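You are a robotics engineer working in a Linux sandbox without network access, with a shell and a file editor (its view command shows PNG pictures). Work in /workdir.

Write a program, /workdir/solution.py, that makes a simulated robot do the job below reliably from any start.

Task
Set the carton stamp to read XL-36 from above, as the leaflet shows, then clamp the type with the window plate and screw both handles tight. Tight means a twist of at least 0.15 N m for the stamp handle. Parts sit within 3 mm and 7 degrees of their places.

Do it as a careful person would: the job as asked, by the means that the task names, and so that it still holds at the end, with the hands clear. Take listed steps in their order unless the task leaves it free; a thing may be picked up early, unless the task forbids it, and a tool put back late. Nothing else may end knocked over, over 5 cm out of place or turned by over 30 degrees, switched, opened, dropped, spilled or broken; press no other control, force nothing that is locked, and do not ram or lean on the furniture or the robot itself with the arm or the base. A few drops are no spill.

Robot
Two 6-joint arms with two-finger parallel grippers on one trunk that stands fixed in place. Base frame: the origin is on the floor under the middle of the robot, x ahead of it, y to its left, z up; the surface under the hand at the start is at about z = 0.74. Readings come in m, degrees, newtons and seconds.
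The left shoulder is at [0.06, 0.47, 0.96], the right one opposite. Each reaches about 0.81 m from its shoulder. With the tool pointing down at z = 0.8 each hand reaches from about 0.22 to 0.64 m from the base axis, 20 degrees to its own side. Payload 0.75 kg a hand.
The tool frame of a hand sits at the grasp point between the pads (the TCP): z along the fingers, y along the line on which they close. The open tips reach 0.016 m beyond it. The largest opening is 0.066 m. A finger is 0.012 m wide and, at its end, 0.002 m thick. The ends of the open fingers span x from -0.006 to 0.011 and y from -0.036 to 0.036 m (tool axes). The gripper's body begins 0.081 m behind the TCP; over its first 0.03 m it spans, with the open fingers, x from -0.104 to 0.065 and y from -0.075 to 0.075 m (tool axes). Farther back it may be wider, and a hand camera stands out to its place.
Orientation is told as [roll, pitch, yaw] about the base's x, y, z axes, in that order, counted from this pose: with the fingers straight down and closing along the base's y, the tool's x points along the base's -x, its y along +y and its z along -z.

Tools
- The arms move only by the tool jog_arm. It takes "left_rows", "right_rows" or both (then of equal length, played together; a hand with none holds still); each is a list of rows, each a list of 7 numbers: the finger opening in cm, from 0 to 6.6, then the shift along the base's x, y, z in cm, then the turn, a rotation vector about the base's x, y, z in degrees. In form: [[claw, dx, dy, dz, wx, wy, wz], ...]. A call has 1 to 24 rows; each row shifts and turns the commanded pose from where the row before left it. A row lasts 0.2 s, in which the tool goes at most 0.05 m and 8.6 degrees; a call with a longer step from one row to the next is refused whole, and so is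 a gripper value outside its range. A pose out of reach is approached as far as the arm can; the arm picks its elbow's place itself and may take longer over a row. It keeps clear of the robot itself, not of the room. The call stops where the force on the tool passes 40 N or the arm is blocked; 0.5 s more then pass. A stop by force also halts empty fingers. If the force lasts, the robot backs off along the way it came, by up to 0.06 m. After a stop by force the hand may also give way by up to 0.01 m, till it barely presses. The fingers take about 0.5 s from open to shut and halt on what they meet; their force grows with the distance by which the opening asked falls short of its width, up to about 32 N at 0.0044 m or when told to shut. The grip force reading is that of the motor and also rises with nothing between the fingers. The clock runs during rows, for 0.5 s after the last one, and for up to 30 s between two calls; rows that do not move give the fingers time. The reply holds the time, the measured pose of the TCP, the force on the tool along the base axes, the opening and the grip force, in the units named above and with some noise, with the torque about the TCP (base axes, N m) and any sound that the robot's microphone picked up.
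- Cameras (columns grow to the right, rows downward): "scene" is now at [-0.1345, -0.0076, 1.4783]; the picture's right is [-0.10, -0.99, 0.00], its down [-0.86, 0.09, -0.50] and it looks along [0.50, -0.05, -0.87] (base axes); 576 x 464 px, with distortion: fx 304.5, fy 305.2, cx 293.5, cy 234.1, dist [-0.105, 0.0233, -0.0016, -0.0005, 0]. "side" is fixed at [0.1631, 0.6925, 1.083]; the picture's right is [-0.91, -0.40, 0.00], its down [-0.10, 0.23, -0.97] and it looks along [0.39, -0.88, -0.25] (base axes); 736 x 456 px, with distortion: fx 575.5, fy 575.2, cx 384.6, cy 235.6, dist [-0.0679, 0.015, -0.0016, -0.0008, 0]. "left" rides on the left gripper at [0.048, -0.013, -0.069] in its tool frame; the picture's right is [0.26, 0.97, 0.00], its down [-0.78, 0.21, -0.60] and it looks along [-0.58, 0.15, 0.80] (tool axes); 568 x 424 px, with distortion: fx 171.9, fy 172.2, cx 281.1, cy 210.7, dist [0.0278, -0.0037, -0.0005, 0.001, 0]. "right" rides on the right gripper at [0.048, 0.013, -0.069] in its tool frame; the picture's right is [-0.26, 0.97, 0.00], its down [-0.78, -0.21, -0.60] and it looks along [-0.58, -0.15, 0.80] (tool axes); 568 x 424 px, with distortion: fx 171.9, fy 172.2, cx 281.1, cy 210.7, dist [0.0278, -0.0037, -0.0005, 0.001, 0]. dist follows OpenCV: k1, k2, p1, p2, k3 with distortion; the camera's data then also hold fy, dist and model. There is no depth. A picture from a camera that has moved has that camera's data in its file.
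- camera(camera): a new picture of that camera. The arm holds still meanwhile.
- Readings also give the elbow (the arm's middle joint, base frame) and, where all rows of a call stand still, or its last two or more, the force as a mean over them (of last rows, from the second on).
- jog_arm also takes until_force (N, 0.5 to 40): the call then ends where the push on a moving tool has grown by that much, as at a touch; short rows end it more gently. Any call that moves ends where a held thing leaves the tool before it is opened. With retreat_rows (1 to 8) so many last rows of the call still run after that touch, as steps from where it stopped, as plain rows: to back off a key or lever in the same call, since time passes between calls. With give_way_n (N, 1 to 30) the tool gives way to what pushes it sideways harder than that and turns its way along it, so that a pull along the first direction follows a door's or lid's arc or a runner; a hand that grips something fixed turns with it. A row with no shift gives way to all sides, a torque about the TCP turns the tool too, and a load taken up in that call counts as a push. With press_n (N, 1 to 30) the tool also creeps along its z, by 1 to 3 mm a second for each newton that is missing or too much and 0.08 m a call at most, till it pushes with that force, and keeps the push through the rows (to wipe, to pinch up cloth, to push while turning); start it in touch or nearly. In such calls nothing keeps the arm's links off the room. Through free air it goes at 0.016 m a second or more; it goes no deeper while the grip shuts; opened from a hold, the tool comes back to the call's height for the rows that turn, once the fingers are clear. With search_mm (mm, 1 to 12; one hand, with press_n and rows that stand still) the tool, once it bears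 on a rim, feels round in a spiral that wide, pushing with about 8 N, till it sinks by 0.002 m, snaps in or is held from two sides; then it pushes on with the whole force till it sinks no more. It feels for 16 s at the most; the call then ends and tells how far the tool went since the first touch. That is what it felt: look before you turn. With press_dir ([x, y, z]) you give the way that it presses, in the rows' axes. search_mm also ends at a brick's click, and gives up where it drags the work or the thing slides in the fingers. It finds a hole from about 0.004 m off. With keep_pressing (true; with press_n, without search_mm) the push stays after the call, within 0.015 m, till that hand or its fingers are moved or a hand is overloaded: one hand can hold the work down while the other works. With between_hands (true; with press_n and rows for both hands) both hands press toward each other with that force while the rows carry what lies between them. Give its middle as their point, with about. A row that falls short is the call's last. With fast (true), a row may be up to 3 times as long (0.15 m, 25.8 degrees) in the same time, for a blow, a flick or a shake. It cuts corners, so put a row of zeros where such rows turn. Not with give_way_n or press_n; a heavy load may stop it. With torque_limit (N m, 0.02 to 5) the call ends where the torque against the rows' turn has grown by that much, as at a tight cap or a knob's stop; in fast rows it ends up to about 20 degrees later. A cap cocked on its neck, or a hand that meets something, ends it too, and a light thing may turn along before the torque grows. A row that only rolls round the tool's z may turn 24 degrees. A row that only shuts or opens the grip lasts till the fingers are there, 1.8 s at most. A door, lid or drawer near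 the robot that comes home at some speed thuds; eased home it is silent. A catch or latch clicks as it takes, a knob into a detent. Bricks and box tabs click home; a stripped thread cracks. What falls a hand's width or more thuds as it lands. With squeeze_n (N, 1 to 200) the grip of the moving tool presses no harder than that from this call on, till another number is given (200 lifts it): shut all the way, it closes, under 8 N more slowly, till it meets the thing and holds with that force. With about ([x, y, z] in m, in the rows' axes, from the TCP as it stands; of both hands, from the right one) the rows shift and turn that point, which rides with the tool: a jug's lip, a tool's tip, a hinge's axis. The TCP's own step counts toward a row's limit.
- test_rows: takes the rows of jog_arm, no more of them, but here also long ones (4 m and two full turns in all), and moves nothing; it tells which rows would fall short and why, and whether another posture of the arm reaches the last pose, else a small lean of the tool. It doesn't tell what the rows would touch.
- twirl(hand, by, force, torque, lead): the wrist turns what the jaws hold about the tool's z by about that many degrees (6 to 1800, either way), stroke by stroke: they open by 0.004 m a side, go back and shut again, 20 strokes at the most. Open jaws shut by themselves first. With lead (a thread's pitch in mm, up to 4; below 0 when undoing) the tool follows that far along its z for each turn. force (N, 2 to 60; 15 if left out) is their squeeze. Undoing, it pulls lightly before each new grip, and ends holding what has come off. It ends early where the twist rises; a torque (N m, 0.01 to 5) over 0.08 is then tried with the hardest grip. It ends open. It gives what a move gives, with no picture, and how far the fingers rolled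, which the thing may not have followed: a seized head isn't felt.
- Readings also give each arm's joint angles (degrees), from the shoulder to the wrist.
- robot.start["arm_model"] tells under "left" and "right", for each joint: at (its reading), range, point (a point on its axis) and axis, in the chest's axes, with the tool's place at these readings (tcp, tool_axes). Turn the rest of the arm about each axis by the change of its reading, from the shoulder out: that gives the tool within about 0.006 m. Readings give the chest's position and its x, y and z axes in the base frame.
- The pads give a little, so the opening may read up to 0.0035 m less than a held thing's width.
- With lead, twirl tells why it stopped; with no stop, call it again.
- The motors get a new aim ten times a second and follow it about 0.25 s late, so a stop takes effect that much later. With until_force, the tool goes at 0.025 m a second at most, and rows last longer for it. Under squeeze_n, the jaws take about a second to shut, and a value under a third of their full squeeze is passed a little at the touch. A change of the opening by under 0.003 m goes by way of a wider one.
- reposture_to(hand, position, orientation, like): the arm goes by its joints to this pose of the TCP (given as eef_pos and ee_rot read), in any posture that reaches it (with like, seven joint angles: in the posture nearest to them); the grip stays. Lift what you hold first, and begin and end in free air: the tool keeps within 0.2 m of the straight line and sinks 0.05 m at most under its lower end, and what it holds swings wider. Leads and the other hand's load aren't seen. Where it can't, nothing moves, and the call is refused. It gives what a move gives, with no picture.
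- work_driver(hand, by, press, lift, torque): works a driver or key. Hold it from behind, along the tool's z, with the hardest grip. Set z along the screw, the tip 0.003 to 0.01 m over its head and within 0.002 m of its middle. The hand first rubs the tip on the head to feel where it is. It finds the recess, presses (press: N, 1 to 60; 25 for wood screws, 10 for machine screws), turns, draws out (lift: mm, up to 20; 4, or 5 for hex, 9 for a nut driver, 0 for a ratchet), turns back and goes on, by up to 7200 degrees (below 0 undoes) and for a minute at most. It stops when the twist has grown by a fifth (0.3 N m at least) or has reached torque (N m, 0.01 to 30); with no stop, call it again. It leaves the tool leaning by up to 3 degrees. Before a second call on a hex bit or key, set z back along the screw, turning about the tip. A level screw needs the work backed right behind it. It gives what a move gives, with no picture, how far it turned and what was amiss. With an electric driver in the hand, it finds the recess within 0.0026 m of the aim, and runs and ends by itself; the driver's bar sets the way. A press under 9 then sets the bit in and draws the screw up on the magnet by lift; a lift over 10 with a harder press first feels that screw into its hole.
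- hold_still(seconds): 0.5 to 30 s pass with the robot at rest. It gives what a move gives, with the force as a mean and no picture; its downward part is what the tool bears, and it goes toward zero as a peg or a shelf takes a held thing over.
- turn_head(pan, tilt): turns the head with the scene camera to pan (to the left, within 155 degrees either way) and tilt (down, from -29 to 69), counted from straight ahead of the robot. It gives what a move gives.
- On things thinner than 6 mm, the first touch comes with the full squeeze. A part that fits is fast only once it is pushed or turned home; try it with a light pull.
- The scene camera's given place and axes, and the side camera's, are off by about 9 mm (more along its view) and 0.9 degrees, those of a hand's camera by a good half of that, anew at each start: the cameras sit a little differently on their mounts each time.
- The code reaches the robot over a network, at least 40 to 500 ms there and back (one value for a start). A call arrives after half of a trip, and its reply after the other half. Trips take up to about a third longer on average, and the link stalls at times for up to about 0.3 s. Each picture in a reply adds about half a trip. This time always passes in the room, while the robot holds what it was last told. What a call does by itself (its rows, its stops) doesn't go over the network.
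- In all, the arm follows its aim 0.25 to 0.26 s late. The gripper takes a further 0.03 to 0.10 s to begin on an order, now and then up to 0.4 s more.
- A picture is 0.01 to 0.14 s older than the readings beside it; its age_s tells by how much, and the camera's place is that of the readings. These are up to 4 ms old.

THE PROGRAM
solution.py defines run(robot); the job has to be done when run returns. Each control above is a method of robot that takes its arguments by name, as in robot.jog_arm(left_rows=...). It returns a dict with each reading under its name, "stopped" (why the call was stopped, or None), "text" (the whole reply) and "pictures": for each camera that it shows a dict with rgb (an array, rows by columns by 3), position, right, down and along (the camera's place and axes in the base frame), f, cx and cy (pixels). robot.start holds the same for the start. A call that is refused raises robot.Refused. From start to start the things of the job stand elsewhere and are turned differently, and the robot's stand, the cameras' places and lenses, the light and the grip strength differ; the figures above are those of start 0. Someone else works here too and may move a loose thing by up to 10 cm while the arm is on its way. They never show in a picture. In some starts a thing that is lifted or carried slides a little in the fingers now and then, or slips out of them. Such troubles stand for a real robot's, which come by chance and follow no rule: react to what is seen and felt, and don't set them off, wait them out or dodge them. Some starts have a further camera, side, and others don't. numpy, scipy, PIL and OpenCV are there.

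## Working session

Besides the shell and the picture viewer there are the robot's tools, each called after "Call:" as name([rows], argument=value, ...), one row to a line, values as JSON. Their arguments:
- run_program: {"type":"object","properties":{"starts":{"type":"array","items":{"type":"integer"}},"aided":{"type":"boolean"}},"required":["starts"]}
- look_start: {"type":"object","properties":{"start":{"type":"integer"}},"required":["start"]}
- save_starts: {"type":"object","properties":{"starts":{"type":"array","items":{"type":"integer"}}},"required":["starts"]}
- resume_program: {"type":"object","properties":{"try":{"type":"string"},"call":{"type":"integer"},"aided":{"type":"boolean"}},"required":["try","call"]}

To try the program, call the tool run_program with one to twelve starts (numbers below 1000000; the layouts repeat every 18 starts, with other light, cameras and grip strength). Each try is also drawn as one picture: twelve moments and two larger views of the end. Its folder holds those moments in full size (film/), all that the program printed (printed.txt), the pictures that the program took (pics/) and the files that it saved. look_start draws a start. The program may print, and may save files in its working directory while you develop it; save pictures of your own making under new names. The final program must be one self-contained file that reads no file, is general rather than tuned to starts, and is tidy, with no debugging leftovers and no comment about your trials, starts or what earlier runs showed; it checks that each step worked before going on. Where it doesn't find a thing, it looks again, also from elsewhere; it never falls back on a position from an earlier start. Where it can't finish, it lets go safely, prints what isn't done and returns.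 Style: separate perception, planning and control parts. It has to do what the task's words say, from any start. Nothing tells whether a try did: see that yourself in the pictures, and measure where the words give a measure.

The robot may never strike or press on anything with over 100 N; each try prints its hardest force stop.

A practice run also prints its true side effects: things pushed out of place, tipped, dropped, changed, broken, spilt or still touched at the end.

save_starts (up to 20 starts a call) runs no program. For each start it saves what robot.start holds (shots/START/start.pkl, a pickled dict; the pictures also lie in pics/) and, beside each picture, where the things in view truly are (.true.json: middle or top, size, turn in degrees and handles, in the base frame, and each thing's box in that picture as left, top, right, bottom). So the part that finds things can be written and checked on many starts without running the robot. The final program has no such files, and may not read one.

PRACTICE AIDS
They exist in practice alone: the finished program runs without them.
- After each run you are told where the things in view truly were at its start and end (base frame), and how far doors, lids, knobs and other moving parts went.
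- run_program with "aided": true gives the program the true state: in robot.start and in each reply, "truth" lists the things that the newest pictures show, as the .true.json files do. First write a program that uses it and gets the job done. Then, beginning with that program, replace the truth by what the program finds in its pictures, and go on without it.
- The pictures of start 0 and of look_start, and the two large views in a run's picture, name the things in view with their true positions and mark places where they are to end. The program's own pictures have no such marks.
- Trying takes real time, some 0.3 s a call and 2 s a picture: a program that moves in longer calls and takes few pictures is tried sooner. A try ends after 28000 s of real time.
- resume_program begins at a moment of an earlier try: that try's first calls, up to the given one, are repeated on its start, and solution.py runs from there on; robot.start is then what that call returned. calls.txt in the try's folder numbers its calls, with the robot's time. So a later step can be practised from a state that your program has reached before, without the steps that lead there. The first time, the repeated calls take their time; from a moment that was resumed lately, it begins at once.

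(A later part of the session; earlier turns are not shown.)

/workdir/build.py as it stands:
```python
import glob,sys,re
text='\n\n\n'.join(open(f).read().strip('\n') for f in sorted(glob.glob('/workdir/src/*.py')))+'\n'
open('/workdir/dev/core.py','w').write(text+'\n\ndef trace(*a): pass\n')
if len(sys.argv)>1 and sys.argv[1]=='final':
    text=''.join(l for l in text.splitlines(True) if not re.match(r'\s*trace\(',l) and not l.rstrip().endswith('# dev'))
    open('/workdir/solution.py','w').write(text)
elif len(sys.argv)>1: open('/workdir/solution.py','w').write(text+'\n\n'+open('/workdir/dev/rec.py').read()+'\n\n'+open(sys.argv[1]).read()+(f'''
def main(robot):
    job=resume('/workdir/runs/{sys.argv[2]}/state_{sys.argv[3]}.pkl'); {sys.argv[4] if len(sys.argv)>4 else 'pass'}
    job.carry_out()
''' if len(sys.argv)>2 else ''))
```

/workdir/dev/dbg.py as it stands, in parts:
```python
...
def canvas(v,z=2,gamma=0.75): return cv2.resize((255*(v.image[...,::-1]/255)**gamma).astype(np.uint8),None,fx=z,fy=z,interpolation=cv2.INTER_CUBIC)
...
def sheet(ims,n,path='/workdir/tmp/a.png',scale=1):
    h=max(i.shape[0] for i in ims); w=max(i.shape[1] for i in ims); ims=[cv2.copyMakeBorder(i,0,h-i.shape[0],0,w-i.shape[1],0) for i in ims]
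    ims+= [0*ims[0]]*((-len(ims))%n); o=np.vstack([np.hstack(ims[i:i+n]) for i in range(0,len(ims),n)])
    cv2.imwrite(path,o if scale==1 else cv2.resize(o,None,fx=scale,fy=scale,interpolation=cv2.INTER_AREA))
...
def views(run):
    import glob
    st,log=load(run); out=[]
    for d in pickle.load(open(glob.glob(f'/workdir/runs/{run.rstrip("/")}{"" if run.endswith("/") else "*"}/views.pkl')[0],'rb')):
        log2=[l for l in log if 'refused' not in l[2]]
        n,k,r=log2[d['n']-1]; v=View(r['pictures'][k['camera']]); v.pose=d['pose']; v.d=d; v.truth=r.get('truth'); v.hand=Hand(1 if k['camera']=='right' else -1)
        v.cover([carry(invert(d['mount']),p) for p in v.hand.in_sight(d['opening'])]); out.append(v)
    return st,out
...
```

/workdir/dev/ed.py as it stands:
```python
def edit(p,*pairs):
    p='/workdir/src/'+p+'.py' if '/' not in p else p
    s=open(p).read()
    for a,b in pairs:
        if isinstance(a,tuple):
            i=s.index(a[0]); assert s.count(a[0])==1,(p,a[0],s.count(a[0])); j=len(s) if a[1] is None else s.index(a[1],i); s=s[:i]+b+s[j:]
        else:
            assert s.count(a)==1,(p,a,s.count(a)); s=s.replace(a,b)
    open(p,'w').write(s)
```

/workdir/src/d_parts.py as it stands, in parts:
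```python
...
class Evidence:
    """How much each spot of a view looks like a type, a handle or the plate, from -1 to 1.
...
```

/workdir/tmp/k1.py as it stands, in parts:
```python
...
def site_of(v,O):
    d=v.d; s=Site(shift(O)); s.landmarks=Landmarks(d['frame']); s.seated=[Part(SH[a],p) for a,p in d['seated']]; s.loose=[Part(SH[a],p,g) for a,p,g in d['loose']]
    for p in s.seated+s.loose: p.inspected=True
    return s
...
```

```bash
cd /workdir; sed -i '/HALF_SIZE = np.array/d' src/b_models.py; cat src/c_vision.py src/e_motion.py; cat tmp/k1.py; cat tmp/k3.py; cat dev/dbg.py
```

```text
# ======================================================================================
# Perception: pictures, outline fitting and the calibration of the arms
# ======================================================================================

def sample(image, pixels):
    """The image at fractional pixels."""
    flat = pixels.reshape(-1, 2).astype(np.float32)
    grid = np.resize(flat, (len(flat) // 512 + 1, 512, 2))
    values = cv2.remap(image, grid, None, cv2.INTER_LINEAR, borderMode=cv2.BORDER_REPLICATE)
    return values.reshape((-1,) + image.shape[2:])[:len(flat)].reshape(
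        pixels.shape[:-1] + image.shape[2:])


def correlation(a, b):
    a, b = a - a.mean(), b - b.mean()
    return float((a * b).sum() / (np.sqrt((a * a).sum() * (b * b).sum()) + 1e-9))


class View:
    """A picture together with the lens and the pose of its camera."""

    def __init__(self, picture):
        self.image = np.asarray(picture["rgb"], np.float32)
        self.size = np.array(self.image.shape[1::-1])
        self.focal = np.array([picture["f"], picture.get("fy", picture["f"])])
        self.centre = np.array([picture["cx"], picture["cy"]])
        self.distortion = np.array(picture.get("dist", np.zeros(5)), float)
        left, _, right = np.linalg.svd(np.array([picture[key] for key in ("right", "down", "along")]))
        self.stated = shift(picture["position"])
        self.stated[:3, :3] = (left @ right).T
        self.pose = self.stated
        self.free = np.ones(self.image.shape[:2], np.uint8)
        self.grey = self.image.mean(-1) + 5
        red, blue = self.image[..., 0], self.image[..., 2]
        self.warmth = cv2.GaussianBlur((red - blue) / (self.image.sum(-1) + 30), (0, 0), 1)

    @property
    def eye(self):
        return self.pose[:3, 3]

    def local(self, points):
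        return (points - self.eye) @ self.pose[:3, :3]

    def lens(self, local):
        """Pixels of points given in the camera's frame."""
        depth = np.maximum(local[..., 2], 1e-3)
        x, y = local[..., 0] / depth, local[..., 1] / depth
        k1, k2, p1, p2, k3 = self.distortion
        square = np.minimum(x * x + y * y, 5.0)
        stretch = 1 + square * (k1 + square * (k2 + square * k3))
        return np.stack([x * stretch + 2 * p1 * x * y + p2 * (square + 2 * x * x),
                         y * stretch + 2 * p2 * x * y + p1 * (square + 2 * y * y)],
                        -1) * self.focal + self.centre

    def project(self, points):
        return self.lens(self.local(points))

    def shows(self, points, past_fingers=True):
        """Whether each point lies in the picture and, if asked, clear of the fingers."""
        local = self.local(points)
        pixels = self.lens(local)
        inside = (local[..., 2] > 0.01) & ((pixels > 3) & (pixels < self.size - 4)).all(-1)
        index = np.clip(pixels + 0.5, 0, self.size - 1).astype(int)
        return inside & (self.free[index[..., 1], index[..., 0]] > 0) if past_fingers else inside

    def on_level(self, pixels, height):
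        """Where the lines of sight through the pixels meet a level plane."""
        matrix = np.array([[self.focal[0], 0, self.centre[0]], [0, self.focal[1], self.centre[1]],
                           [0, 0, 1]])
        flat = cv2.undistortPoints(np.array(pixels, float, order="C").reshape(-1, 1, 2), matrix, self.distortion)
        rays = np.c_[flat[:, 0], np.ones(len(flat))] @ self.pose[:3, :3].T
        return self.eye + rays * ((height - self.eye[2]) / np.minimum(rays[:, 2:], -1e-3))

    def paint(self, mask, piece, rim):
        """Clears the mask where a convex piece, given in the camera's frame, is seen."""
        if (piece[:, 2] > 0).any():
            corners = cv2.convexHull(np.clip(self.lens(piece), -4000, 4000).round().astype(np.int32))
            cv2.fillConvexPoly(mask, corners, 0)
            cv2.polylines(mask, [corners], True, 0, 2 * rim + 1)

    def cover(self, pieces):
        """Marks the pixels of the fingers, given in the camera's frame, as not free."""
        for piece in pieces:
            self.paint(self.free, piece, 2)

    def find_edges(self, points, steps, brighter, reach):
        """Looks across an expected outline for edges; gives their pixels, normals and weights."""
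        pixels = self.project(points)
        along = self.project(points + steps / 2) - self.project(points - steps / 2)
        spacing = np.linalg.norm(along, axis=1)
        along = unit(along)
        normals = along[:, ::-1] * (-1, 1)
        polarity = np.sign(((self.project(points + brighter * 1e-4) - pixels) * normals).sum(1))
        offsets = np.arange(-reach - 1, reach + 1.01, 0.5)
        profiles = sample(self.image, pixels[:, None, None] + normals[:, None, None] * offsets[:, None, None]
                          + along[:, None, None] * np.array([[-0.8], [0], [0.8]])).mean(2)
        change = profiles[:, 2:] - profiles[:, :-2]
        contrast = np.where(polarity[:, None] == 0, np.linalg.norm(change, axis=-1),
                            change.sum(-1) * polarity[:, None] / np.sqrt(3))
        before, middle, after = contrast[:, :-2], contrast[:, 1:-1], contrast[:, 2:]
        offsets = offsets[2:-2]
        merit = (np.clip(middle, 0, 60) * ((middle > before) & (middle >= after))
                 * np.exp(-0.5 * (offsets / (0.8 * reach)) ** 2))
        best = np.arange(len(points)), merit.argmax(1)
        bend = np.minimum(before[best] - 2 * middle[best] + after[best], -1e-6)
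        found = offsets[best[1]] + np.clip(0.25 * (before[best] - after[best]) / bend, -0.5, 0.5)
        strength = np.clip((middle[best] - 4) / 20, 0, 1) * (merit[best] > 0)
        return pixels + normals * found[:, None], normals, strength, np.minimum(spacing / 3, 1)


class Fit:
    """A shape's pose, refined until its outline lies on the edges of some pictures.

    It is held to the likeliest pose, or else to its first one, by the spreads at the pivot.
    """

    PIXEL_NOISE = 0.6

    def __init__(self, shape, pose, views, spread, reaches, screens=(), pivot=None, likeliest=None):
        self.pose, self.start = pose, pose if likeliest is None else likeliest
        self.pivot = pose[:3, 3].copy() if pivot is None else pivot
        self.stiffness = np.diag(spread ** -2.0) if np.ndim(spread) == 1 else np.linalg.inv(spread)
        self.information = np.zeros((6, 6))
        self.matched = self.expected = self.share = 0.0
        for reach in reaches:
            matches = [self._match(shape, view, reach, screens) for view in views]
            matches = [match for match in matches if match]
            if not matches:
                return
            for _ in range(3):
                self._improve(matches, reach)

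    @property
    def merit(self):
        """By how much the outline that is found exceeds the outline that is missing."""
        return 2 * self.matched - self.expected

    def _match(self, shape, view, reach, screens):
        eye = carry(invert(self.pose), view.eye)
        outline = shape.outline(eye)
        outline = outline[view.shows(carry(self.pose, outline.points))]
        outline = outline[~screened(shape.solids, eye, outline.points)]
        outline = outline[~screened(screens, view.eye, carry(self.pose, outline.points))]
        if len(outline.points) < 6:
            return None
        rotation = self.pose[:3, :3].T
        return (view, outline.points) + view.find_edges(
            carry(self.pose, outline.points), outline.steps @ rotation, outline.brighter @ rotation, reach)

    def _improve(self, matches, reach):
        information, pull = np.zeros((6, 6)), np.zeros(6)
        self.matched = self.expected = 0.0
        for view, points, edges, normals, strength, density in matches:
            points = carry(self.pose, points)
            local = view.local(points)
            misses = ((view.lens(local) - edges) * normals).sum(1)
            slope = normals * view.focal / local[:, 2:]
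            slope = np.c_[slope, -(slope * local[:, :2]).sum(1) / local[:, 2]] @ view.pose[:3, :3].T
            slope = np.c_[slope, np.cross(points - self.pivot, slope)]
            weights = strength * density / (1 + (misses / (0.3 * reach)) ** 2) ** 2 / self.PIXEL_NOISE ** 2
            information += slope.T @ (slope * weights[:, None])
            pull += slope.T @ (weights * misses)
            self.matched += density[(abs(misses) < 0.8) & (strength > 0.2)].sum()
            self.expected += density.sum()
        pull += self.stiffness @ gap(self.pose, self.start, self.pivot)
        self.pose = nudge(self.pose, -np.linalg.solve(information + self.stiffness, pull), self.pivot)
        self.information, self.share = information, self.matched / self.expected


def align_by_colour(view, landmarks, doubt, count):
    """Poses, within the doubt round that of a view, that put the board's colours into place."""
    points, warmth = landmarks.colour_chart()
    start, root, draws = view.pose, np.linalg.cholesky(doubt), np.random.default_rng(0)

    def disagreement(step):
        view.pose = nudge(start, root @ step)
        seen = view.shows(points)
        if seen.sum() < 50:
            return 1
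        return 0.002 * step @ step - correlation(sample(view.warmth, view.project(points[seen])), warmth[seen])

    best = np.zeros((count, 6))
    for width in (1.3, 0.5, 0.2):
        steps = np.vstack([best, np.repeat(best, 300 // count, 0) + width * draws.normal(size=(300, 6))])
        best = np.array(sorted(steps, key=disagreement)[:count])
    view.pose = start
    return [nudge(start, root @ step) for step in best]


def spot_frame(view, xs, ys, height):
    """The level pose, within these bounds and at this height, that fits the frame's blue best."""
    cell = 3 * MM
    grid = np.moveaxis(np.mgrid[slice(*xs, cell), slice(*ys, cell), height + FRAME_TOP:1][..., 0], 0, -1)
    shown = view.shows(grid)
    plan = sample(view.warmth, view.project(grid))
    plan = np.where(shown, plan, plan[shown].mean() if shown.any() else 0).astype(np.float32)
    patch = np.moveaxis(np.mgrid[-36:37, -36:37, 0:1][..., 0], 0, -1) * cell
    finds = []
    for yaw in np.arange(-75, 76, 3) * DEG:
        blue = FRAME.covers(carry(spin(Z, -yaw), patch))
        scores = cv2.matchTemplate(plan, -blue.astype(np.float32), cv2.TM_CCOEFF)
        row, column = np.unravel_index(scores.argmax(), scores.shape)
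        finds.append((scores.max() / blue.sum(), yaw, tuple(grid[row + 36, column + 36])))
    _, yaw, middle = max(finds)
    return shift(middle - FRAME_TOP * Z) @ spin(Z, yaw)


def find_board(view):
    """The board's pose in the base frame, from a view that shows all of it; or None."""
    height = TABLE_HEIGHT + BOARD_THICKNESS
    guess = spot_frame(view, (0.15, 0.8), both(0.55), height)
    fit = Fit(Landmarks(np.eye(4)), guess, [view], spreads(15, (1, 1, 3)), (4, 3, 2, 1.5))
    if fit.share < 0.3 or fit.matched < 50:
        return None
    middle = view.on_level(view.project(fit.pose[:3, 3]), height)[0]
    return shift(middle) @ turn_of(levelled(fit.pose))


class Calibration:
    """Where a hand and its camera truly are, given what the arm's joints read.

    Its errors are the zeros of the six joints, the pose of the shoulder and that of the camera
    on the hand. They are fitted to all camera poses that pictures of the board have given.
    """

    DOUBT = np.r_[np.array([1, 1, 1, 4, 4, 4]) * DEG, spreads((20, 20, 8), (0.6, 0.6, 1.5)), spreads(7, 0.5)]
    SCATTER = spreads(0.2, 0.04)

    def __init__(self, chain, shoulder, mount):
        self.chain, self.nominal_shoulder, self.nominal_mount = chain, shoulder, mount
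        self.sightings, self.seen_mount = [], None
        self.covariance = np.diag(self.DOUBT ** 2)
        self._adopt(np.zeros(18))

    def _adopt(self, errors):
        self.errors, self.zeros = errors, errors[:6]
        self.shoulder = nudge(self.nominal_shoulder, errors[6:12])
        self.mount = nudge(self.nominal_mount, errors[12:])

    def tool(self, joints):
        return self.shoulder @ self.chain.tool(joints + self.zeros)

    def joints(self, tool):
        return self.chain.joints(invert(self.shoulder) @ tool) - self.zeros

    def jacobian(self, joints, point):
        return self.chain.jacobian(joints + self.zeros, point, self.shoulder)

    def _camera(self, joints):
        """The camera's pose and how it changes with each error."""
        tool = self.tool(joints)
        camera = tool @ self.mount
        slope = np.zeros((6, 18))
        slope[:, :6] = self.jacobian(joints, self.mount[:3, 3])
        slope[:, 6:12] = np.eye(6)
        slope[:3, 9:12] = np.cross(np.eye(3), camera[:3, 3] - self.shoulder[:3, 3]).T
        slope[:3, 12:15] = slope[3:, 15:] = tool[:3, :3]
        return camera, slope

    def _refit(self):
        for _ in range(2):
            information = np.diag(self.DOUBT ** -2.0)
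            pull = -information @ self.errors
            for joints, seen, weight in self.sightings:
                camera, slope = self._camera(joints)
                miss = gap(seen, camera)
                weight = weight / (1 + miss @ weight @ miss / 60) if len(self.sightings) > 3 else weight
                information += slope.T @ weight @ slope
                pull += slope.T @ weight @ miss
            if self.seen_mount:
                seen, weight = self.seen_mount
                information[12:, 12:] += weight
                pull[12:] += weight @ gap(seen, self.mount)
            self.covariance = np.linalg.inv(information)
            self._adopt(self.errors + self.covariance @ pull)

    def learn_mount(self, views, opening):
        """Finds the camera's pose on the hand from the edges of the empty fingers."""
        fingers, contrast = Fingertips(opening), 0
        edges, shifts = fingers.edges[::3], np.mgrid[-17:18, -17:18, -17:18].reshape(3, -1).T * MM
        for view in views:
            view.pose = self.nominal_mount
            outside, inside = (sample(view.grey, view.project(edges.points + side * edges.brighter + shifts[:, None]))
                               for side in both(-0.8 * MM))
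            contrast += np.clip(np.log(outside / inside), -0.2, 0.7).sum(1)
        fit = Fit(fingers, shift(shifts[contrast.argmax()]), views, spreads(7, 0.5), (3, 2, 1.5), (),
                  views[0].eye, np.eye(4))
        if fit.share > 0.7:
            self.seen_mount = invert(fit.pose) @ self.nominal_mount, blurred(fit.information, spreads(0.3, 0.3))
            self._refit()
        return self.seen_mount is not None

    def forget(self, joints):
        """Drops what was learnt from the picture taken in this posture."""
        self.sightings = [sighting for sighting in self.sightings if sighting[0] is not joints]
        self._refit()

    def _expect(self, view, joints):
        """Gives a view the pose that the joints tell; returns the doubt about it."""
        view.pose, slope = self._camera(joints)
        return 2 * slope @ self.covariance @ slope.T + np.diag(spreads(1, 0.2) ** 2)
< truncated lines 302-340 >
...n that is left when an independent scatter is added."""
    return information @ np.linalg.inv(np.eye(6) + np.diag(scatter ** 2) @ information)
# ======================================================================================
# Planning: reach, clearance, viewpoints and routes
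# ======================================================================================

LOWEST_JOINTS = np.array([-120, -60, 28, -165, 12, -168]) * DEG
HIGHEST_JOINTS = np.array([120, 69, 150, 165, 123, 168]) * DEG
TRAVEL_HEIGHT = 66 * MM
DOWN = spin(Y, np.pi)


def leaning(azimuth, tilt, roll):
    """The tool pointing down with its wrist leaning to the azimuth; roll 0 puts its camera low."""
    return spin(Z, azimuth + np.pi) @ spin(Y, -tilt) @ DOWN @ spin(Z, roll)


def strain(joints):
    """How awkward postures are: 0 when easy, 1 at a joint's limit, infinite beyond."""
    room = np.minimum(joints - LOWEST_JOINTS, HIGHEST_JOINTS - joints)
    easy = np.array([10, 8, 18, 20, 15, 15]) * DEG
    return np.where(room.min(-1) < 0, np.inf, (np.clip(1 - room / easy, 0, 1) ** 2).max(-1))


def passable(path):
    """Whether the postures keep near the joints' limits and follow each other without a leap."""
    beyond = np.maximum(LOWEST_JOINTS - path, path - HIGHEST_JOINTS)
    return (beyond < np.maximum(beyond[0], 0) + 6 * DEG).all() and (abs(np.diff(path, axis=0)) < 40 * DEG).all()


def effort(start, joints):
    """Roughly the seconds that it takes to go from one posture to others."""
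    return (abs(joints - start) * (3.5, 3.5, 2, 1.6, 1.6, 1.6)).max(-1)


def nearby(solids, points, margin):
    """The solids that may come within the margin of the points."""
    corners = np.array(list(itertools.product(*zip(points.min(0), points.max(0)))))
    heights = corners @ solids[..., :3].reshape(-1, 3).T + solids[..., 3].ravel()
    return solids[heights.min(0).reshape(solids.shape[:2]).max(-1) < margin]


def clearance(solids, points, margins=0.0, enough=0.025):
    """The smallest gap between the solids and points with margins round them."""
    margins, smallest = np.broadcast_to(margins, len(points)), enough
    low = points[:, 2] < TRAVEL_HEIGHT
    for chosen in (low, ~low):
        near = nearby(solids, points[chosen], enough) if chosen.any() else ()
        if len(near):
            smallest = min(smallest, (distances(near, points[chosen]).min(-1) - margins[chosen]).min())
    return smallest


def viewpoint(arm, solids, target, distance, sideways=None):
    """A tool pose from which the hand's camera sees the target well; or None.

    The camera looks down at it or, given a level direction, aslant from that side.
    """
    azimuths, tilts, rolls, ranges = np.array(list(itertools.product(
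        np.arange(0, 360, 20) * DEG, np.arange(5, 66, 12) * DEG, np.arange(0, 360, 30) * DEG,
        distance * np.array([1, 1.25, 1.6])))).T
    tools = leaning(azimuths, tilts, rolls)
    sight = tools[:, :3, :3] @ unit(np.array([-0.12, -0.05 * arm.chain.sign, 1]))
    tools[:, :3, 3] = target - sight * ranges[:, None] - tools[:, :3, :3] @ arm.calibration.mount[:3, 3]
    joints = arm.calibration.joints(tools)
    wanted = -Z if sideways is None else -unit(sideways + Z)
    costs = (3 * strain(joints) + 0.5 * effort(arm.joints, joints) + 25 * (1 - sight @ wanted)
             + 8 * (ranges / distance - 1))
    skin = arm.hand.skin(WIDEST_OPENING)
    for index in np.argsort(costs)[:300]:
        points = carry(tools[index], skin)
        if (np.isfinite(costs[index]) and points[:, 2].min() > TRAVEL_HEIGHT - 6 * MM
                and clearance(solids, points) > 0.02):
            return tools[index]
    return None


def straight(arm, start, goal, point=np.zeros(3)):
    """Postures that take a point of the tool along a line while the tool turns evenly."""
    pivot = carry(start, point)
    step = gap(goal, start, pivot)
    count = 2 + int(max(np.linalg.norm(step[:3]) / (5 * MM), np.linalg.norm(step[3:]) / (2 * DEG)))
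    return arm.calibration.joints(np.array([nudge(start, share * step, pivot)
                                            for share in np.linspace(0, 1, count)]))


def lifting(arm, goal):
    """Postures straight up to a goal, as nearly as the joints' limits allow."""
    return np.clip(straight(arm, arm.tool, goal), np.minimum(LOWEST_JOINTS - 4 * DEG, arm.joints),
                   np.maximum(HIGHEST_JOINTS + 2 * DEG, arm.joints))


def hovering(arm, site, tool, load=NO_POINTS):
    """The tool pose, raised until the hand and its load can travel: over the stamp and all loose parts."""
    points = carry(tool, np.vstack([arm.hand.skin(0), arm.hand.skin(WIDEST_OPENING), load]))
    lift, stamp = max(TRAVEL_HEIGHT - points[:, 2].min(), 0), screens_of(site.seated)
    while clearance(stamp, points + lift * Z) < 14 * MM:
        lift += 4 * MM
    return shift(lift * Z) @ tool


def route(arm, site, goal, load):
    """Postures that lift the hand and its load (points in the tool frame), cross over, go down."""
    skin, solids = np.vstack([arm.hand.skin(0), arm.hand.skin(WIDEST_OPENING), load]), site.solids()

    def raised(joints, height):
        tools = arm.calibration.tool(joints)
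        lowest = carry(tools, skin)[..., 2].min(-1)
        lifted = arm.calibration.joints(shift(np.maximum(height - lowest, 0)[..., None] * Z) @ tools)
        return np.clip(joints + wrap(lifted - joints), LOWEST_JOINTS - 4 * DEG, HIGHEST_JOINTS + 2 * DEG)

    start = lifting(arm, hovering(arm, site, arm.tool, load))[-1]
    end = arm.calibration.joints(hovering(arm, site, goal, load))
    for height, drawn_in in itertools.product(TRAVEL_HEIGHT + np.array([0, 0.045, 0.09]), (0, 1, 2)):
        first, last = raised(start, height), raised(end, height)
        shares = np.linspace(0, 1, 6 + int(8 * effort(first, last)))[:, None]
        bow = drawn_in * np.sin(np.pi * shares) * np.array([0, -14, 18, 0, 0, 0]) * DEG
        across = raised(first + shares * (last - first) + bow, height)
        gaps = [clearance(solids, carry(tool, skin)) for tool in arm.calibration.tool(across)]
        if min(gaps) >= min(12 * MM, gaps[0] - MM, gaps[-1] - MM):
            return np.vstack([straight(arm, arm.tool, arm.calibration.tool(first)), across,
                              straight(arm, arm.calibration.tool(last), goal)])
    raise Trouble(f"no clear way for the {arm.name} hand")


def paced(chain, path, speed):
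    """One posture to a row along the path, with a gentle start and stop."""
    if not passable(path):
        raise Trouble("a move is out of the arm's reach")
    tools = chain.tool(path)
    shifts = np.linalg.norm(np.diff(tools[:, :3, 3], axis=0), axis=1)
    turns = Rotation.from_matrix(tools[1:, :3, :3] @ np.swapaxes(tools[:-1, :3, :3], 1, 2)).magnitude()
    progress = np.r_[0, np.cumsum(np.maximum(shifts / (0.2 * speed), turns / (7.6 * DEG)) + 1e-9)]
    count = int(np.ceil(progress[-1] + 0.9))
    paces = np.minimum(np.minimum(np.arange(count), np.arange(count)[::-1]) * 0.5 + 0.5, 1)
    marks = np.cumsum(paces) / paces.sum() * progress[-1]
    return np.array([np.interp(marks, progress, joint) for joint in path.T]).T
import sys,glob; sys.path.insert(0,'/workdir/dev')
from dbg import *
np.set_printoptions(precision=1)
def site_of(v,O):
    d=v.d; s=Site(shift(O)); s.landmarks=Landmarks(d['frame']); s.seated=[Part(SH[a],p) for a,p in d['seated']]; s.loose=[Part(SH[a],p,g) for a,p,g in d['loose']]
    for p in s.seated+s.loose: p.inspected=True
    return s
if __name__=='__main__':
    r=sys.argv[1]; st,V=views(r+'/'); y0=[t for t in st['truth'] if t['name']=='stamp board'][0]['centre'][1]; O=np.array([.52,y0,.751]); ims=[]
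    for i in map(int,sys.argv[2:]):
        v=V[i]; s=site_of(v,O); s.upset=True; old=list(s.loose); t0=time.time(); s.update(v); im=canvas(v,1.1)
        for p in s.loose:
            if p not in old:
                T=min(v.truth,key=lambda t:np.linalg.norm(t['centre']-O-p.centre))
                print(i,'%.0fs'%(time.time()-t0),p.shape.name,p.askew,p.centre/MM,'tilt %.0f'%np.degrees(np.arccos(p.pose[2,2])),'|',T['name'],(T['centre']-O)/MM,T.get('tilt')); overlay(im,v,p.shape,p.pose,1.1,(0,0,255))
        ims.append(im)
    sheet(ims,3)
import sys,glob; sys.path.insert(0,'/workdir/dev'); sys.path.insert(0,'/workdir/tmp')
from dbg import *
from k1 import site_of
np.set_printoptions(precision=1)
r=sys.argv[1]; sh=SH[sys.argv[2]]; st,V=views(r+'/'); y0=[t for t in st['truth'] if t['name']=='stamp board'][0]['centre'][1]; O=np.array([.52,y0,.751])
v=V[int(sys.argv[3])]; s=site_of(v,O); e=Evidence(v,s.landmarks,s.seated)
for p in s.loose: e.erase(p)
for k in range(int(sys.argv[4])):
    spot=e.blob(sh.colour)
    if spot is None: break
    print('spot',spot/MM,'prop',distances(e.props,spot).min()/MM); out=[]
    for shape,pose in e._leaning([sh],spot,80*MM if sh is PLATE else 16*MM):
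        f=Fit(shape,pose,[v],spreads(5,8),(4,3,2,1.5),e.screens,carry(pose,shape.centre)); a=e.rate(shape,f.pose); P=carry(f.pose,shape.skin)
        out.append((a[0]*f.share**2,carry(pose,shape.centre)/MM,'tilt %.0f'%np.degrees(np.arccos(pose[2,2])),carry(f.pose,shape.centre)/MM,'tilt %.0f'%np.degrees(np.arccos(f.pose[2,2])),'fit %.2f col %.2f sight %.2f prop %.1f ground %.1f'%(f.share,a[1],a[2],distances(e.props,P).min()/MM,(P[:,2]-BOARD.ground(P)).min()/MM)))
    for o in sorted(out,key=lambda o:-o[0])[:6]: print('  %.0f'%o[0],*o[1:])
    e.pass_over(sh.colour,spot)
import sys; sys.path.insert(0,'/workdir/dev')
import pickle, time
from core import *
import core
np.set_printoptions(precision=2,suppress=True,linewidth=200)
def canvas(v,z=2,gamma=0.75): return cv2.resize((255*(v.image[...,::-1]/255)**gamma).astype(np.uint8),None,fx=z,fy=z,interpolation=cv2.INTER_CUBIC)
def overlay(im,v,shape,pose,z=2,col=(0,255,0),screens=()):
    eye=carry(invert(pose),v.eye); o=shape.outline(eye); o=o[~screened(shape.solids,eye,o.points)]; P=carry(pose,o.points); P=P[v.shows(P)]; P=P[~screened(screens,v.eye,P)]
    for u in (v.project(P)+.5)*z-.5: cv2.circle(im,tuple(int(round(a*8)) for a in u),5,col,-1,cv2.LINE_AA,3)
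    return im
def sheet(ims,n,path='/workdir/tmp/a.png',scale=1):
    h=max(i.shape[0] for i in ims); w=max(i.shape[1] for i in ims); ims=[cv2.copyMakeBorder(i,0,h-i.shape[0],0,w-i.shape[1],0) for i in ims]
    ims+= [0*ims[0]]*((-len(ims))%n); o=np.vstack([np.hstack(ims[i:i+n]) for i in range(0,len(ims),n)])
    cv2.imwrite(path,o if scale==1 else cv2.resize(o,None,fx=scale,fy=scale,interpolation=cv2.INTER_AREA))
def tool_read(r,h):
    T=shift(r[h+'_eef_pos']); T[:3,:3]=Rotation.from_euler('xyz',r[h+'_ee_rot'],degrees=True).as_matrix()@np.diag([-1.,1,-1]); return T
def load(run):
    import glob
    f=open(glob.glob(f'/workdir/runs/{run.rstrip("/")}{"" if run.endswith("/") else "*"}/log.pkl')[0],'rb'); out=[]
    try:
        while True: out.append(pickle.load(f))
    except (EOFError,pickle.UnpicklingError): pass
    return out[0],out[1:]
def views(run):
    import glob
    st,log=load(run); out=[]
    for d in pickle.load(open(glob.glob(f'/workdir/runs/{run.rstrip("/")}{"" if run.endswith("/") else "*"}/views.pkl')[0],'rb')):
        log2=[l for l in log if 'refused' not in l[2]]
        n,k,r=log2[d['n']-1]; v=View(r['pictures'][k['camera']]); v.pose=d['pose']; v.d=d; v.truth=r.get('truth'); v.hand=Hand(1 if k['camera']=='right' else -1)
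        v.cover([carry(invert(d['mount']),p) for p in v.hand.in_sight(d['opening'])]); out.append(v)
    return st,out
def crop(v,p,half=50,z=4,gamma=.75):
    u=v.project(np.array(p)); im=cv2.getRectSubPix(v.image,(2*half,2*half),tuple(u)); return cv2.resize((255*(im[...,::-1]/255)**gamma).astype(np.uint8),None,fx=z,fy=z,interpolation=cv2.INTER_CUBIC)
class FakeRobot:
    def __init__(s,st): s.start=st
def replay(run):
    """yields (name, arm, view, d) with joints as read"""
    import glob
    st,log=load(run); log=[l for l in log if 'refused' not in l[2]]; arms={n:Arm(FakeRobot(st),n) for n in('left','right')}
    D={d['n']:d for d in pickle.load(open(glob.glob(f'/workdir/runs/{run.rstrip("/")}{"" if run.endswith("/") else "*"}/views.pkl')[0],'rb'))}
    for i,(n,k,r) in enumerate(log):
        if 'time' in r:
            for a in arms.values(): a._read(r)
        if n=='camera' and k['camera']=='scene' and arms['left'].calibration is None:
            B=find_board(View(r['pictures']['scene']))
            for a in arms.values(): a.calibration=Calibration(a.chain,invert(B)@a.shoulder,a.mount)
        elif n=='camera' and k['camera'] in arms:
            a=arms[k['camera']]; a.robot.camera=lambda camera:r; v=a.picture(); v.d=D.get(i+1,{}); yield a,v
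def survey():
    for run,L in pickle.load(open('/workdir/tmp/survey.pkl','rb')).items():
        for im,f,c,k,pose,free,d in L:
            v=View(dict(rgb=im,f=f[0],fy=f[1],cx=c[0],cy=c[1],dist=k,right=X,down=Y,along=Z,position=0*X)); v.pose=pose; v.free=free; v.d=d; v.run=run; yield v
NAMES={'letter x type':0,'letter l type':1,'dash type':2,'figure three type':3,'figure six type':4}
def shape_of(name): return TYPES[NAMES[name]] if name in NAMES else PLATE if 'plate' in name else HANDLE
def crop_overlay(v,shape,pose,p,half=45,z=3,col=(0,255,0)):
    im=crop(v,p,half,z); u0=v.project(np.array(p)); eye=carry(invert(pose),v.eye); o=shape.outline(eye); o=o[~screened(shape.solids,eye,o.points)]
    for u in (v.project(carry(pose,o.points))-u0+half)*z-.5: cv2.circle(im,tuple(int(round(a*8)) for a in u),4,col,-1,cv2.LINE_AA,3)
    return im
SH={s.name:s for s in [HANDLE,PLATE]+TYPES+SPARES}; SH.update(Board=BOARD,Frame=FRAME)
def state(run,n):
    import glob
    d=sorted(glob.glob(f'/workdir/runs/{run}*'))[0]; st=pickle.load(open(d+'/log.pkl','rb')); R=FakeRobot(st); R.Refused=KeyError
    class U(pickle.Unpickler):
        def persistent_load(s,k): return R if k=='robot' else Trouble if k=='trouble' else KeyError if k=='refused' else st if k=='reply' else Hand(1 if k=='hand1' else -1) if k[:4]=='hand' else SH[k[5:]]
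        def find_class(s,m,n): return getattr(core,n) if hasattr(core,n) and not m.startswith(('numpy','builtins','functools')) else super().find_class(m,n)
    return U(open(f'{d}/state_{n}.pkl','rb')).load()
def show(run,idx,n=3,z=1.1):
    V=views(run)[1]; ims=[]
    for i in idx:
        v=V[i]; d=v.d; im=canvas(v,z); parts=[Part(SH[a],p) for a,p in d['seated']]+[Part(SH[a],p) for a,p,_ in d['loose']]+([Part(SH[d['held'][0]],d['held'][1])] if d['held'] else [])
        scr=np.concatenate([BOARD.solids,screens_of(parts)]); overlay(im,v,FRAME,d['frame'],z,screens=scr)
        for p in parts: overlay(im,v,p.shape,p.pose,z,(0,0,255),scr)
        cv2.putText(im,f"{i} n{d['n']}",(5,18),0,.6,(0,255,255),2); ims.append(im)
    sheet(ims,n)
def handle_views():
    for o in pickle.load(open('/workdir/tmp/handles.pkl','rb')):
        v=View(dict(rgb=o['im'],f=o['f'][0],fy=o['f'][1],cx=o['c'][0],cy=o['c'][1],dist=o['k'],right=X,down=Y,along=Z,position=0*X)); v.pose=o['cam']; v.free=o['free']; v.d=o['d']; v.o=o; yield v
```

```bash
cd /workdir; python build.py dev/t.py; sed -i 's/s.upset=True/s.upsets=1/' tmp/k1.py; python tmp/k1.py 030_start303 10 12 21 26; cp tmp/a.png tmp/b.png; python tmp/k1.py 030_start301 38 42 46
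```

```text
10 20s 6 False [-34. 234.  16.] tilt 0 | figure six type [-34. 234.  16.] 0
10 20s 6 False [ 3.9 93.2 34. ] tilt 180 | figure four type [ 15. 140.  16.] 0
10 20s L False [ 61.  222.5  16. ] tilt 180 | letter l type [ 61. 223.  16.] 180
10 20s 6 False [-14.7 -20.5  32.5] tilt 68 | stamp frame [ 0.  0. 24.] 0
10 20s 6 True [-19.3  85.2  32. ] tilt 174 | letter x type [ 0. 36. 16.] 0
10 20s 6 False [ 2.5 -0.5 32.5] tilt 68 | stamp frame [ 0.  0. 24.] 0
12 7s L False [ 15. -45.  27.] tilt 90 | stamp frame [ 0.  0. 24.] 0
12 7s L True [ 63.2 218.7  13.6] tilt 88 | letter l type [ 61. 223.  16.] 180
12 7s L True [23.3 80.6 34.9] tilt 154 | letter x type [ 0. 36. 16.] 0
12 7s L False [15.1 13.1 27. ] tilt 90 | stamp frame [ 0.  0. 24.] 0
21 2s L False [ 60.8 222.5  16. ] tilt 180 | letter l type [ 61. 223.  16.] 180
26 5s L False [ 60.7 222.6  16. ] tilt 180 | letter l type [ 61. 223.  16.] 180
38 14s 6 False [-124.   140.9   16. ] tilt 180 | figure six type [-124.  141.   16.] 180
42 4s 6 False [-27.8  83.6  34. ] tilt 180 | letter x type [ 0. 36. 16.] 0
42 4s 6 False [-123.2  141.6   16. ] tilt 180 | figure six type [-124.  141.   16.] 180
46 12s 6 False [-124.  141.   16.] tilt 180 | figure six type [-124.  141.   16.] 180
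```

```bash
cd /workdir; cat > tmp/m1.py <<'EOF'
import sys; sys.path.insert(0,'/workdir/dev'); sys.path.insert(0,'/workdir/tmp')
from dbg import *
from k1 import site_of
ims=[]
for r,i in (('030_start303',10),('030_start303',12),('030_start301',42)):
    st,V=views(r+'/'); y0=[t for t in st['truth'] if t['name']=='stamp board'][0]['centre'][1]; O=np.array([.52,y0,.751])
    v=V[i]; s=site_of(v,O); e=Evidence(v,s.landmarks,s.seated)
    ims.append(canvas(v,1.1)); m=((e.maps['dark']+1)*127).astype(np.uint8); ims.append(cv2.cvtColor(m[100:566,10:635],cv2.COLOR_GRAY2BGR))
sheet(ims,2)
EOF
python tmp/m1.py
```

```text
(no output)
```

View /workdir/tmp/a.png

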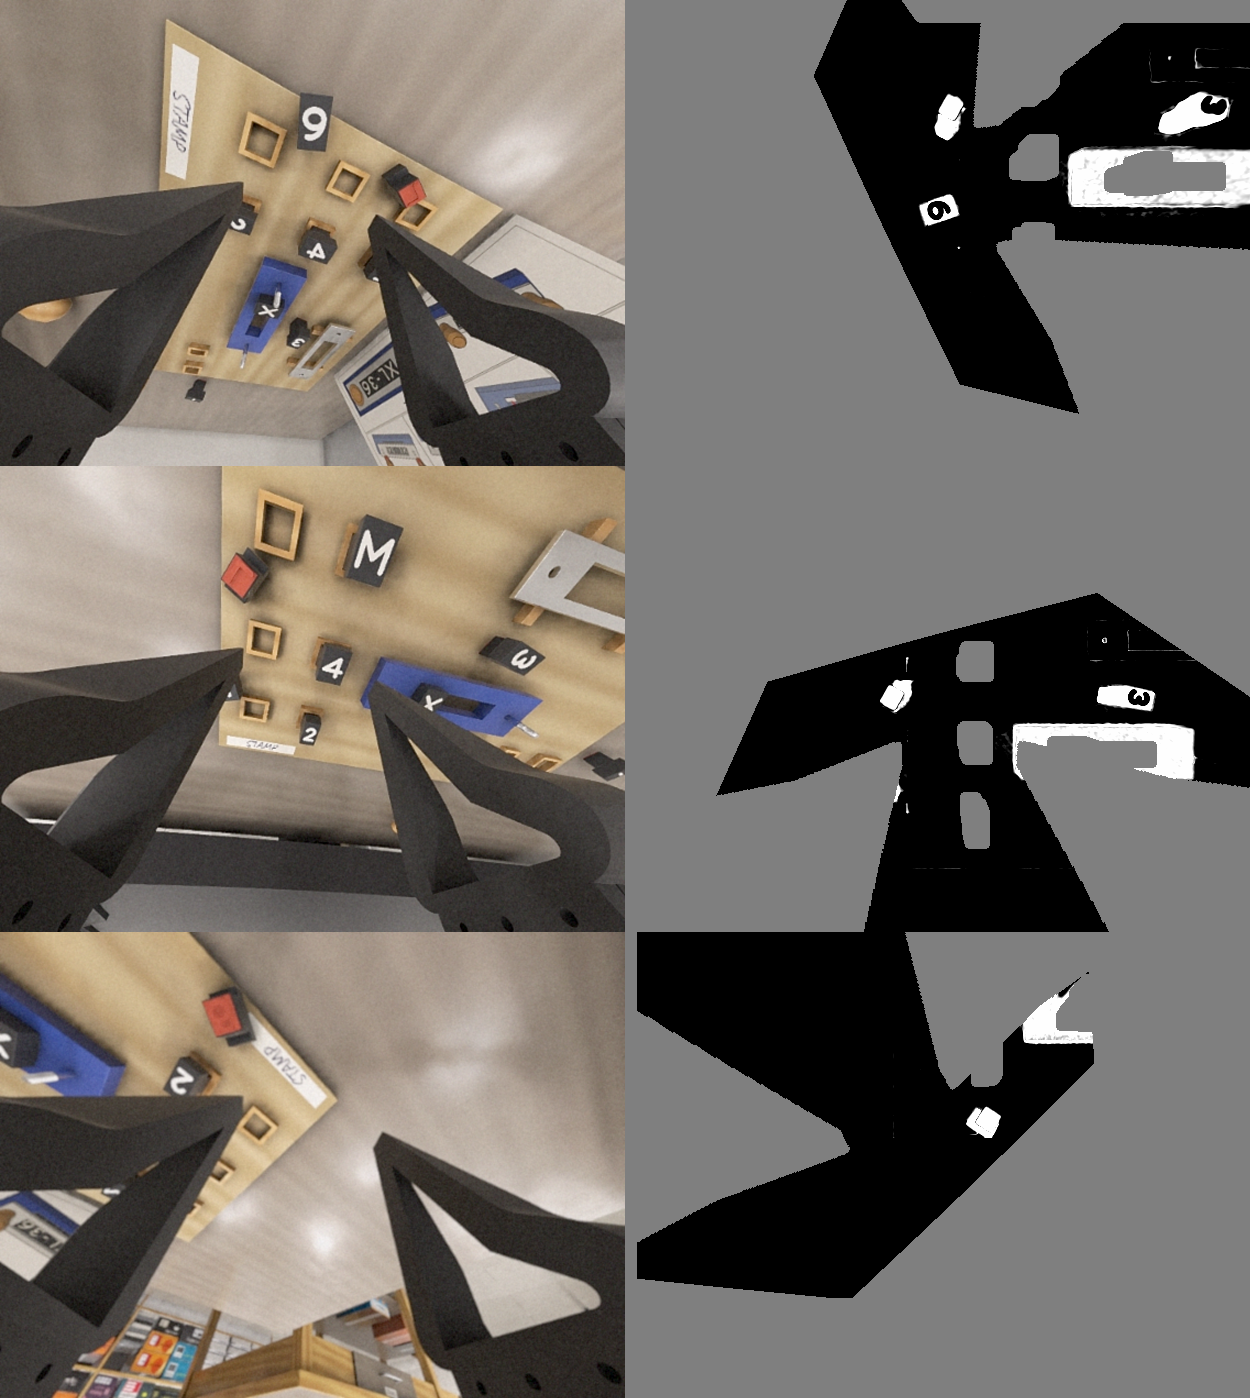

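```bash
cd /workdir; cat > tmp/e.py <<'EOF'
import sys; sys.path.insert(0,'/workdir/dev')
from ed import edit
edit('d_parts',('red_rubber = (red - 2 * green + blue - 0.42) / 0.15','red_rubber = (red - green - (green - blue).clip(0) - 0.4) / 0.15'))
EOF
python tmp/e.py; python build.py dev/t.py; python tmp/m1.py; cp tmp/a.png tmp/c.png; python tmp/k1.py 030_start303 10 12 21 26; python tmp/k1.py 030_start301 38 42 46
```

```text
10 7s 6 False [-34. 234.  16.] tilt 0 | figure six type [-34. 234.  16.] 0
10 7s L False [ 61.  222.5  16. ] tilt 180 | letter l type [ 61. 223.  16.] 180
12 2s L False [ 64.1 219.6  14.5] tilt 68 | letter l type [ 61. 223.  16.] 180
21 2s L False [ 60.8 222.5  16. ] tilt 180 | letter l type [ 61. 223.  16.] 180
26 2s L False [ 60.7 222.6  16. ] tilt 180 | letter l type [ 61. 223.  16.] 180
38 0s 6 False [-124.   140.9   16. ] tilt 180 | figure six type [-124.  141.   16.] 180
42 1s 6 False [-123.2  141.6   16. ] tilt 180 | figure six type [-124.  141.   16.] 180
46 0s 6 False [-124.  141.   16.] tilt 180 | figure six type [-124.  141.   16.] 180
```

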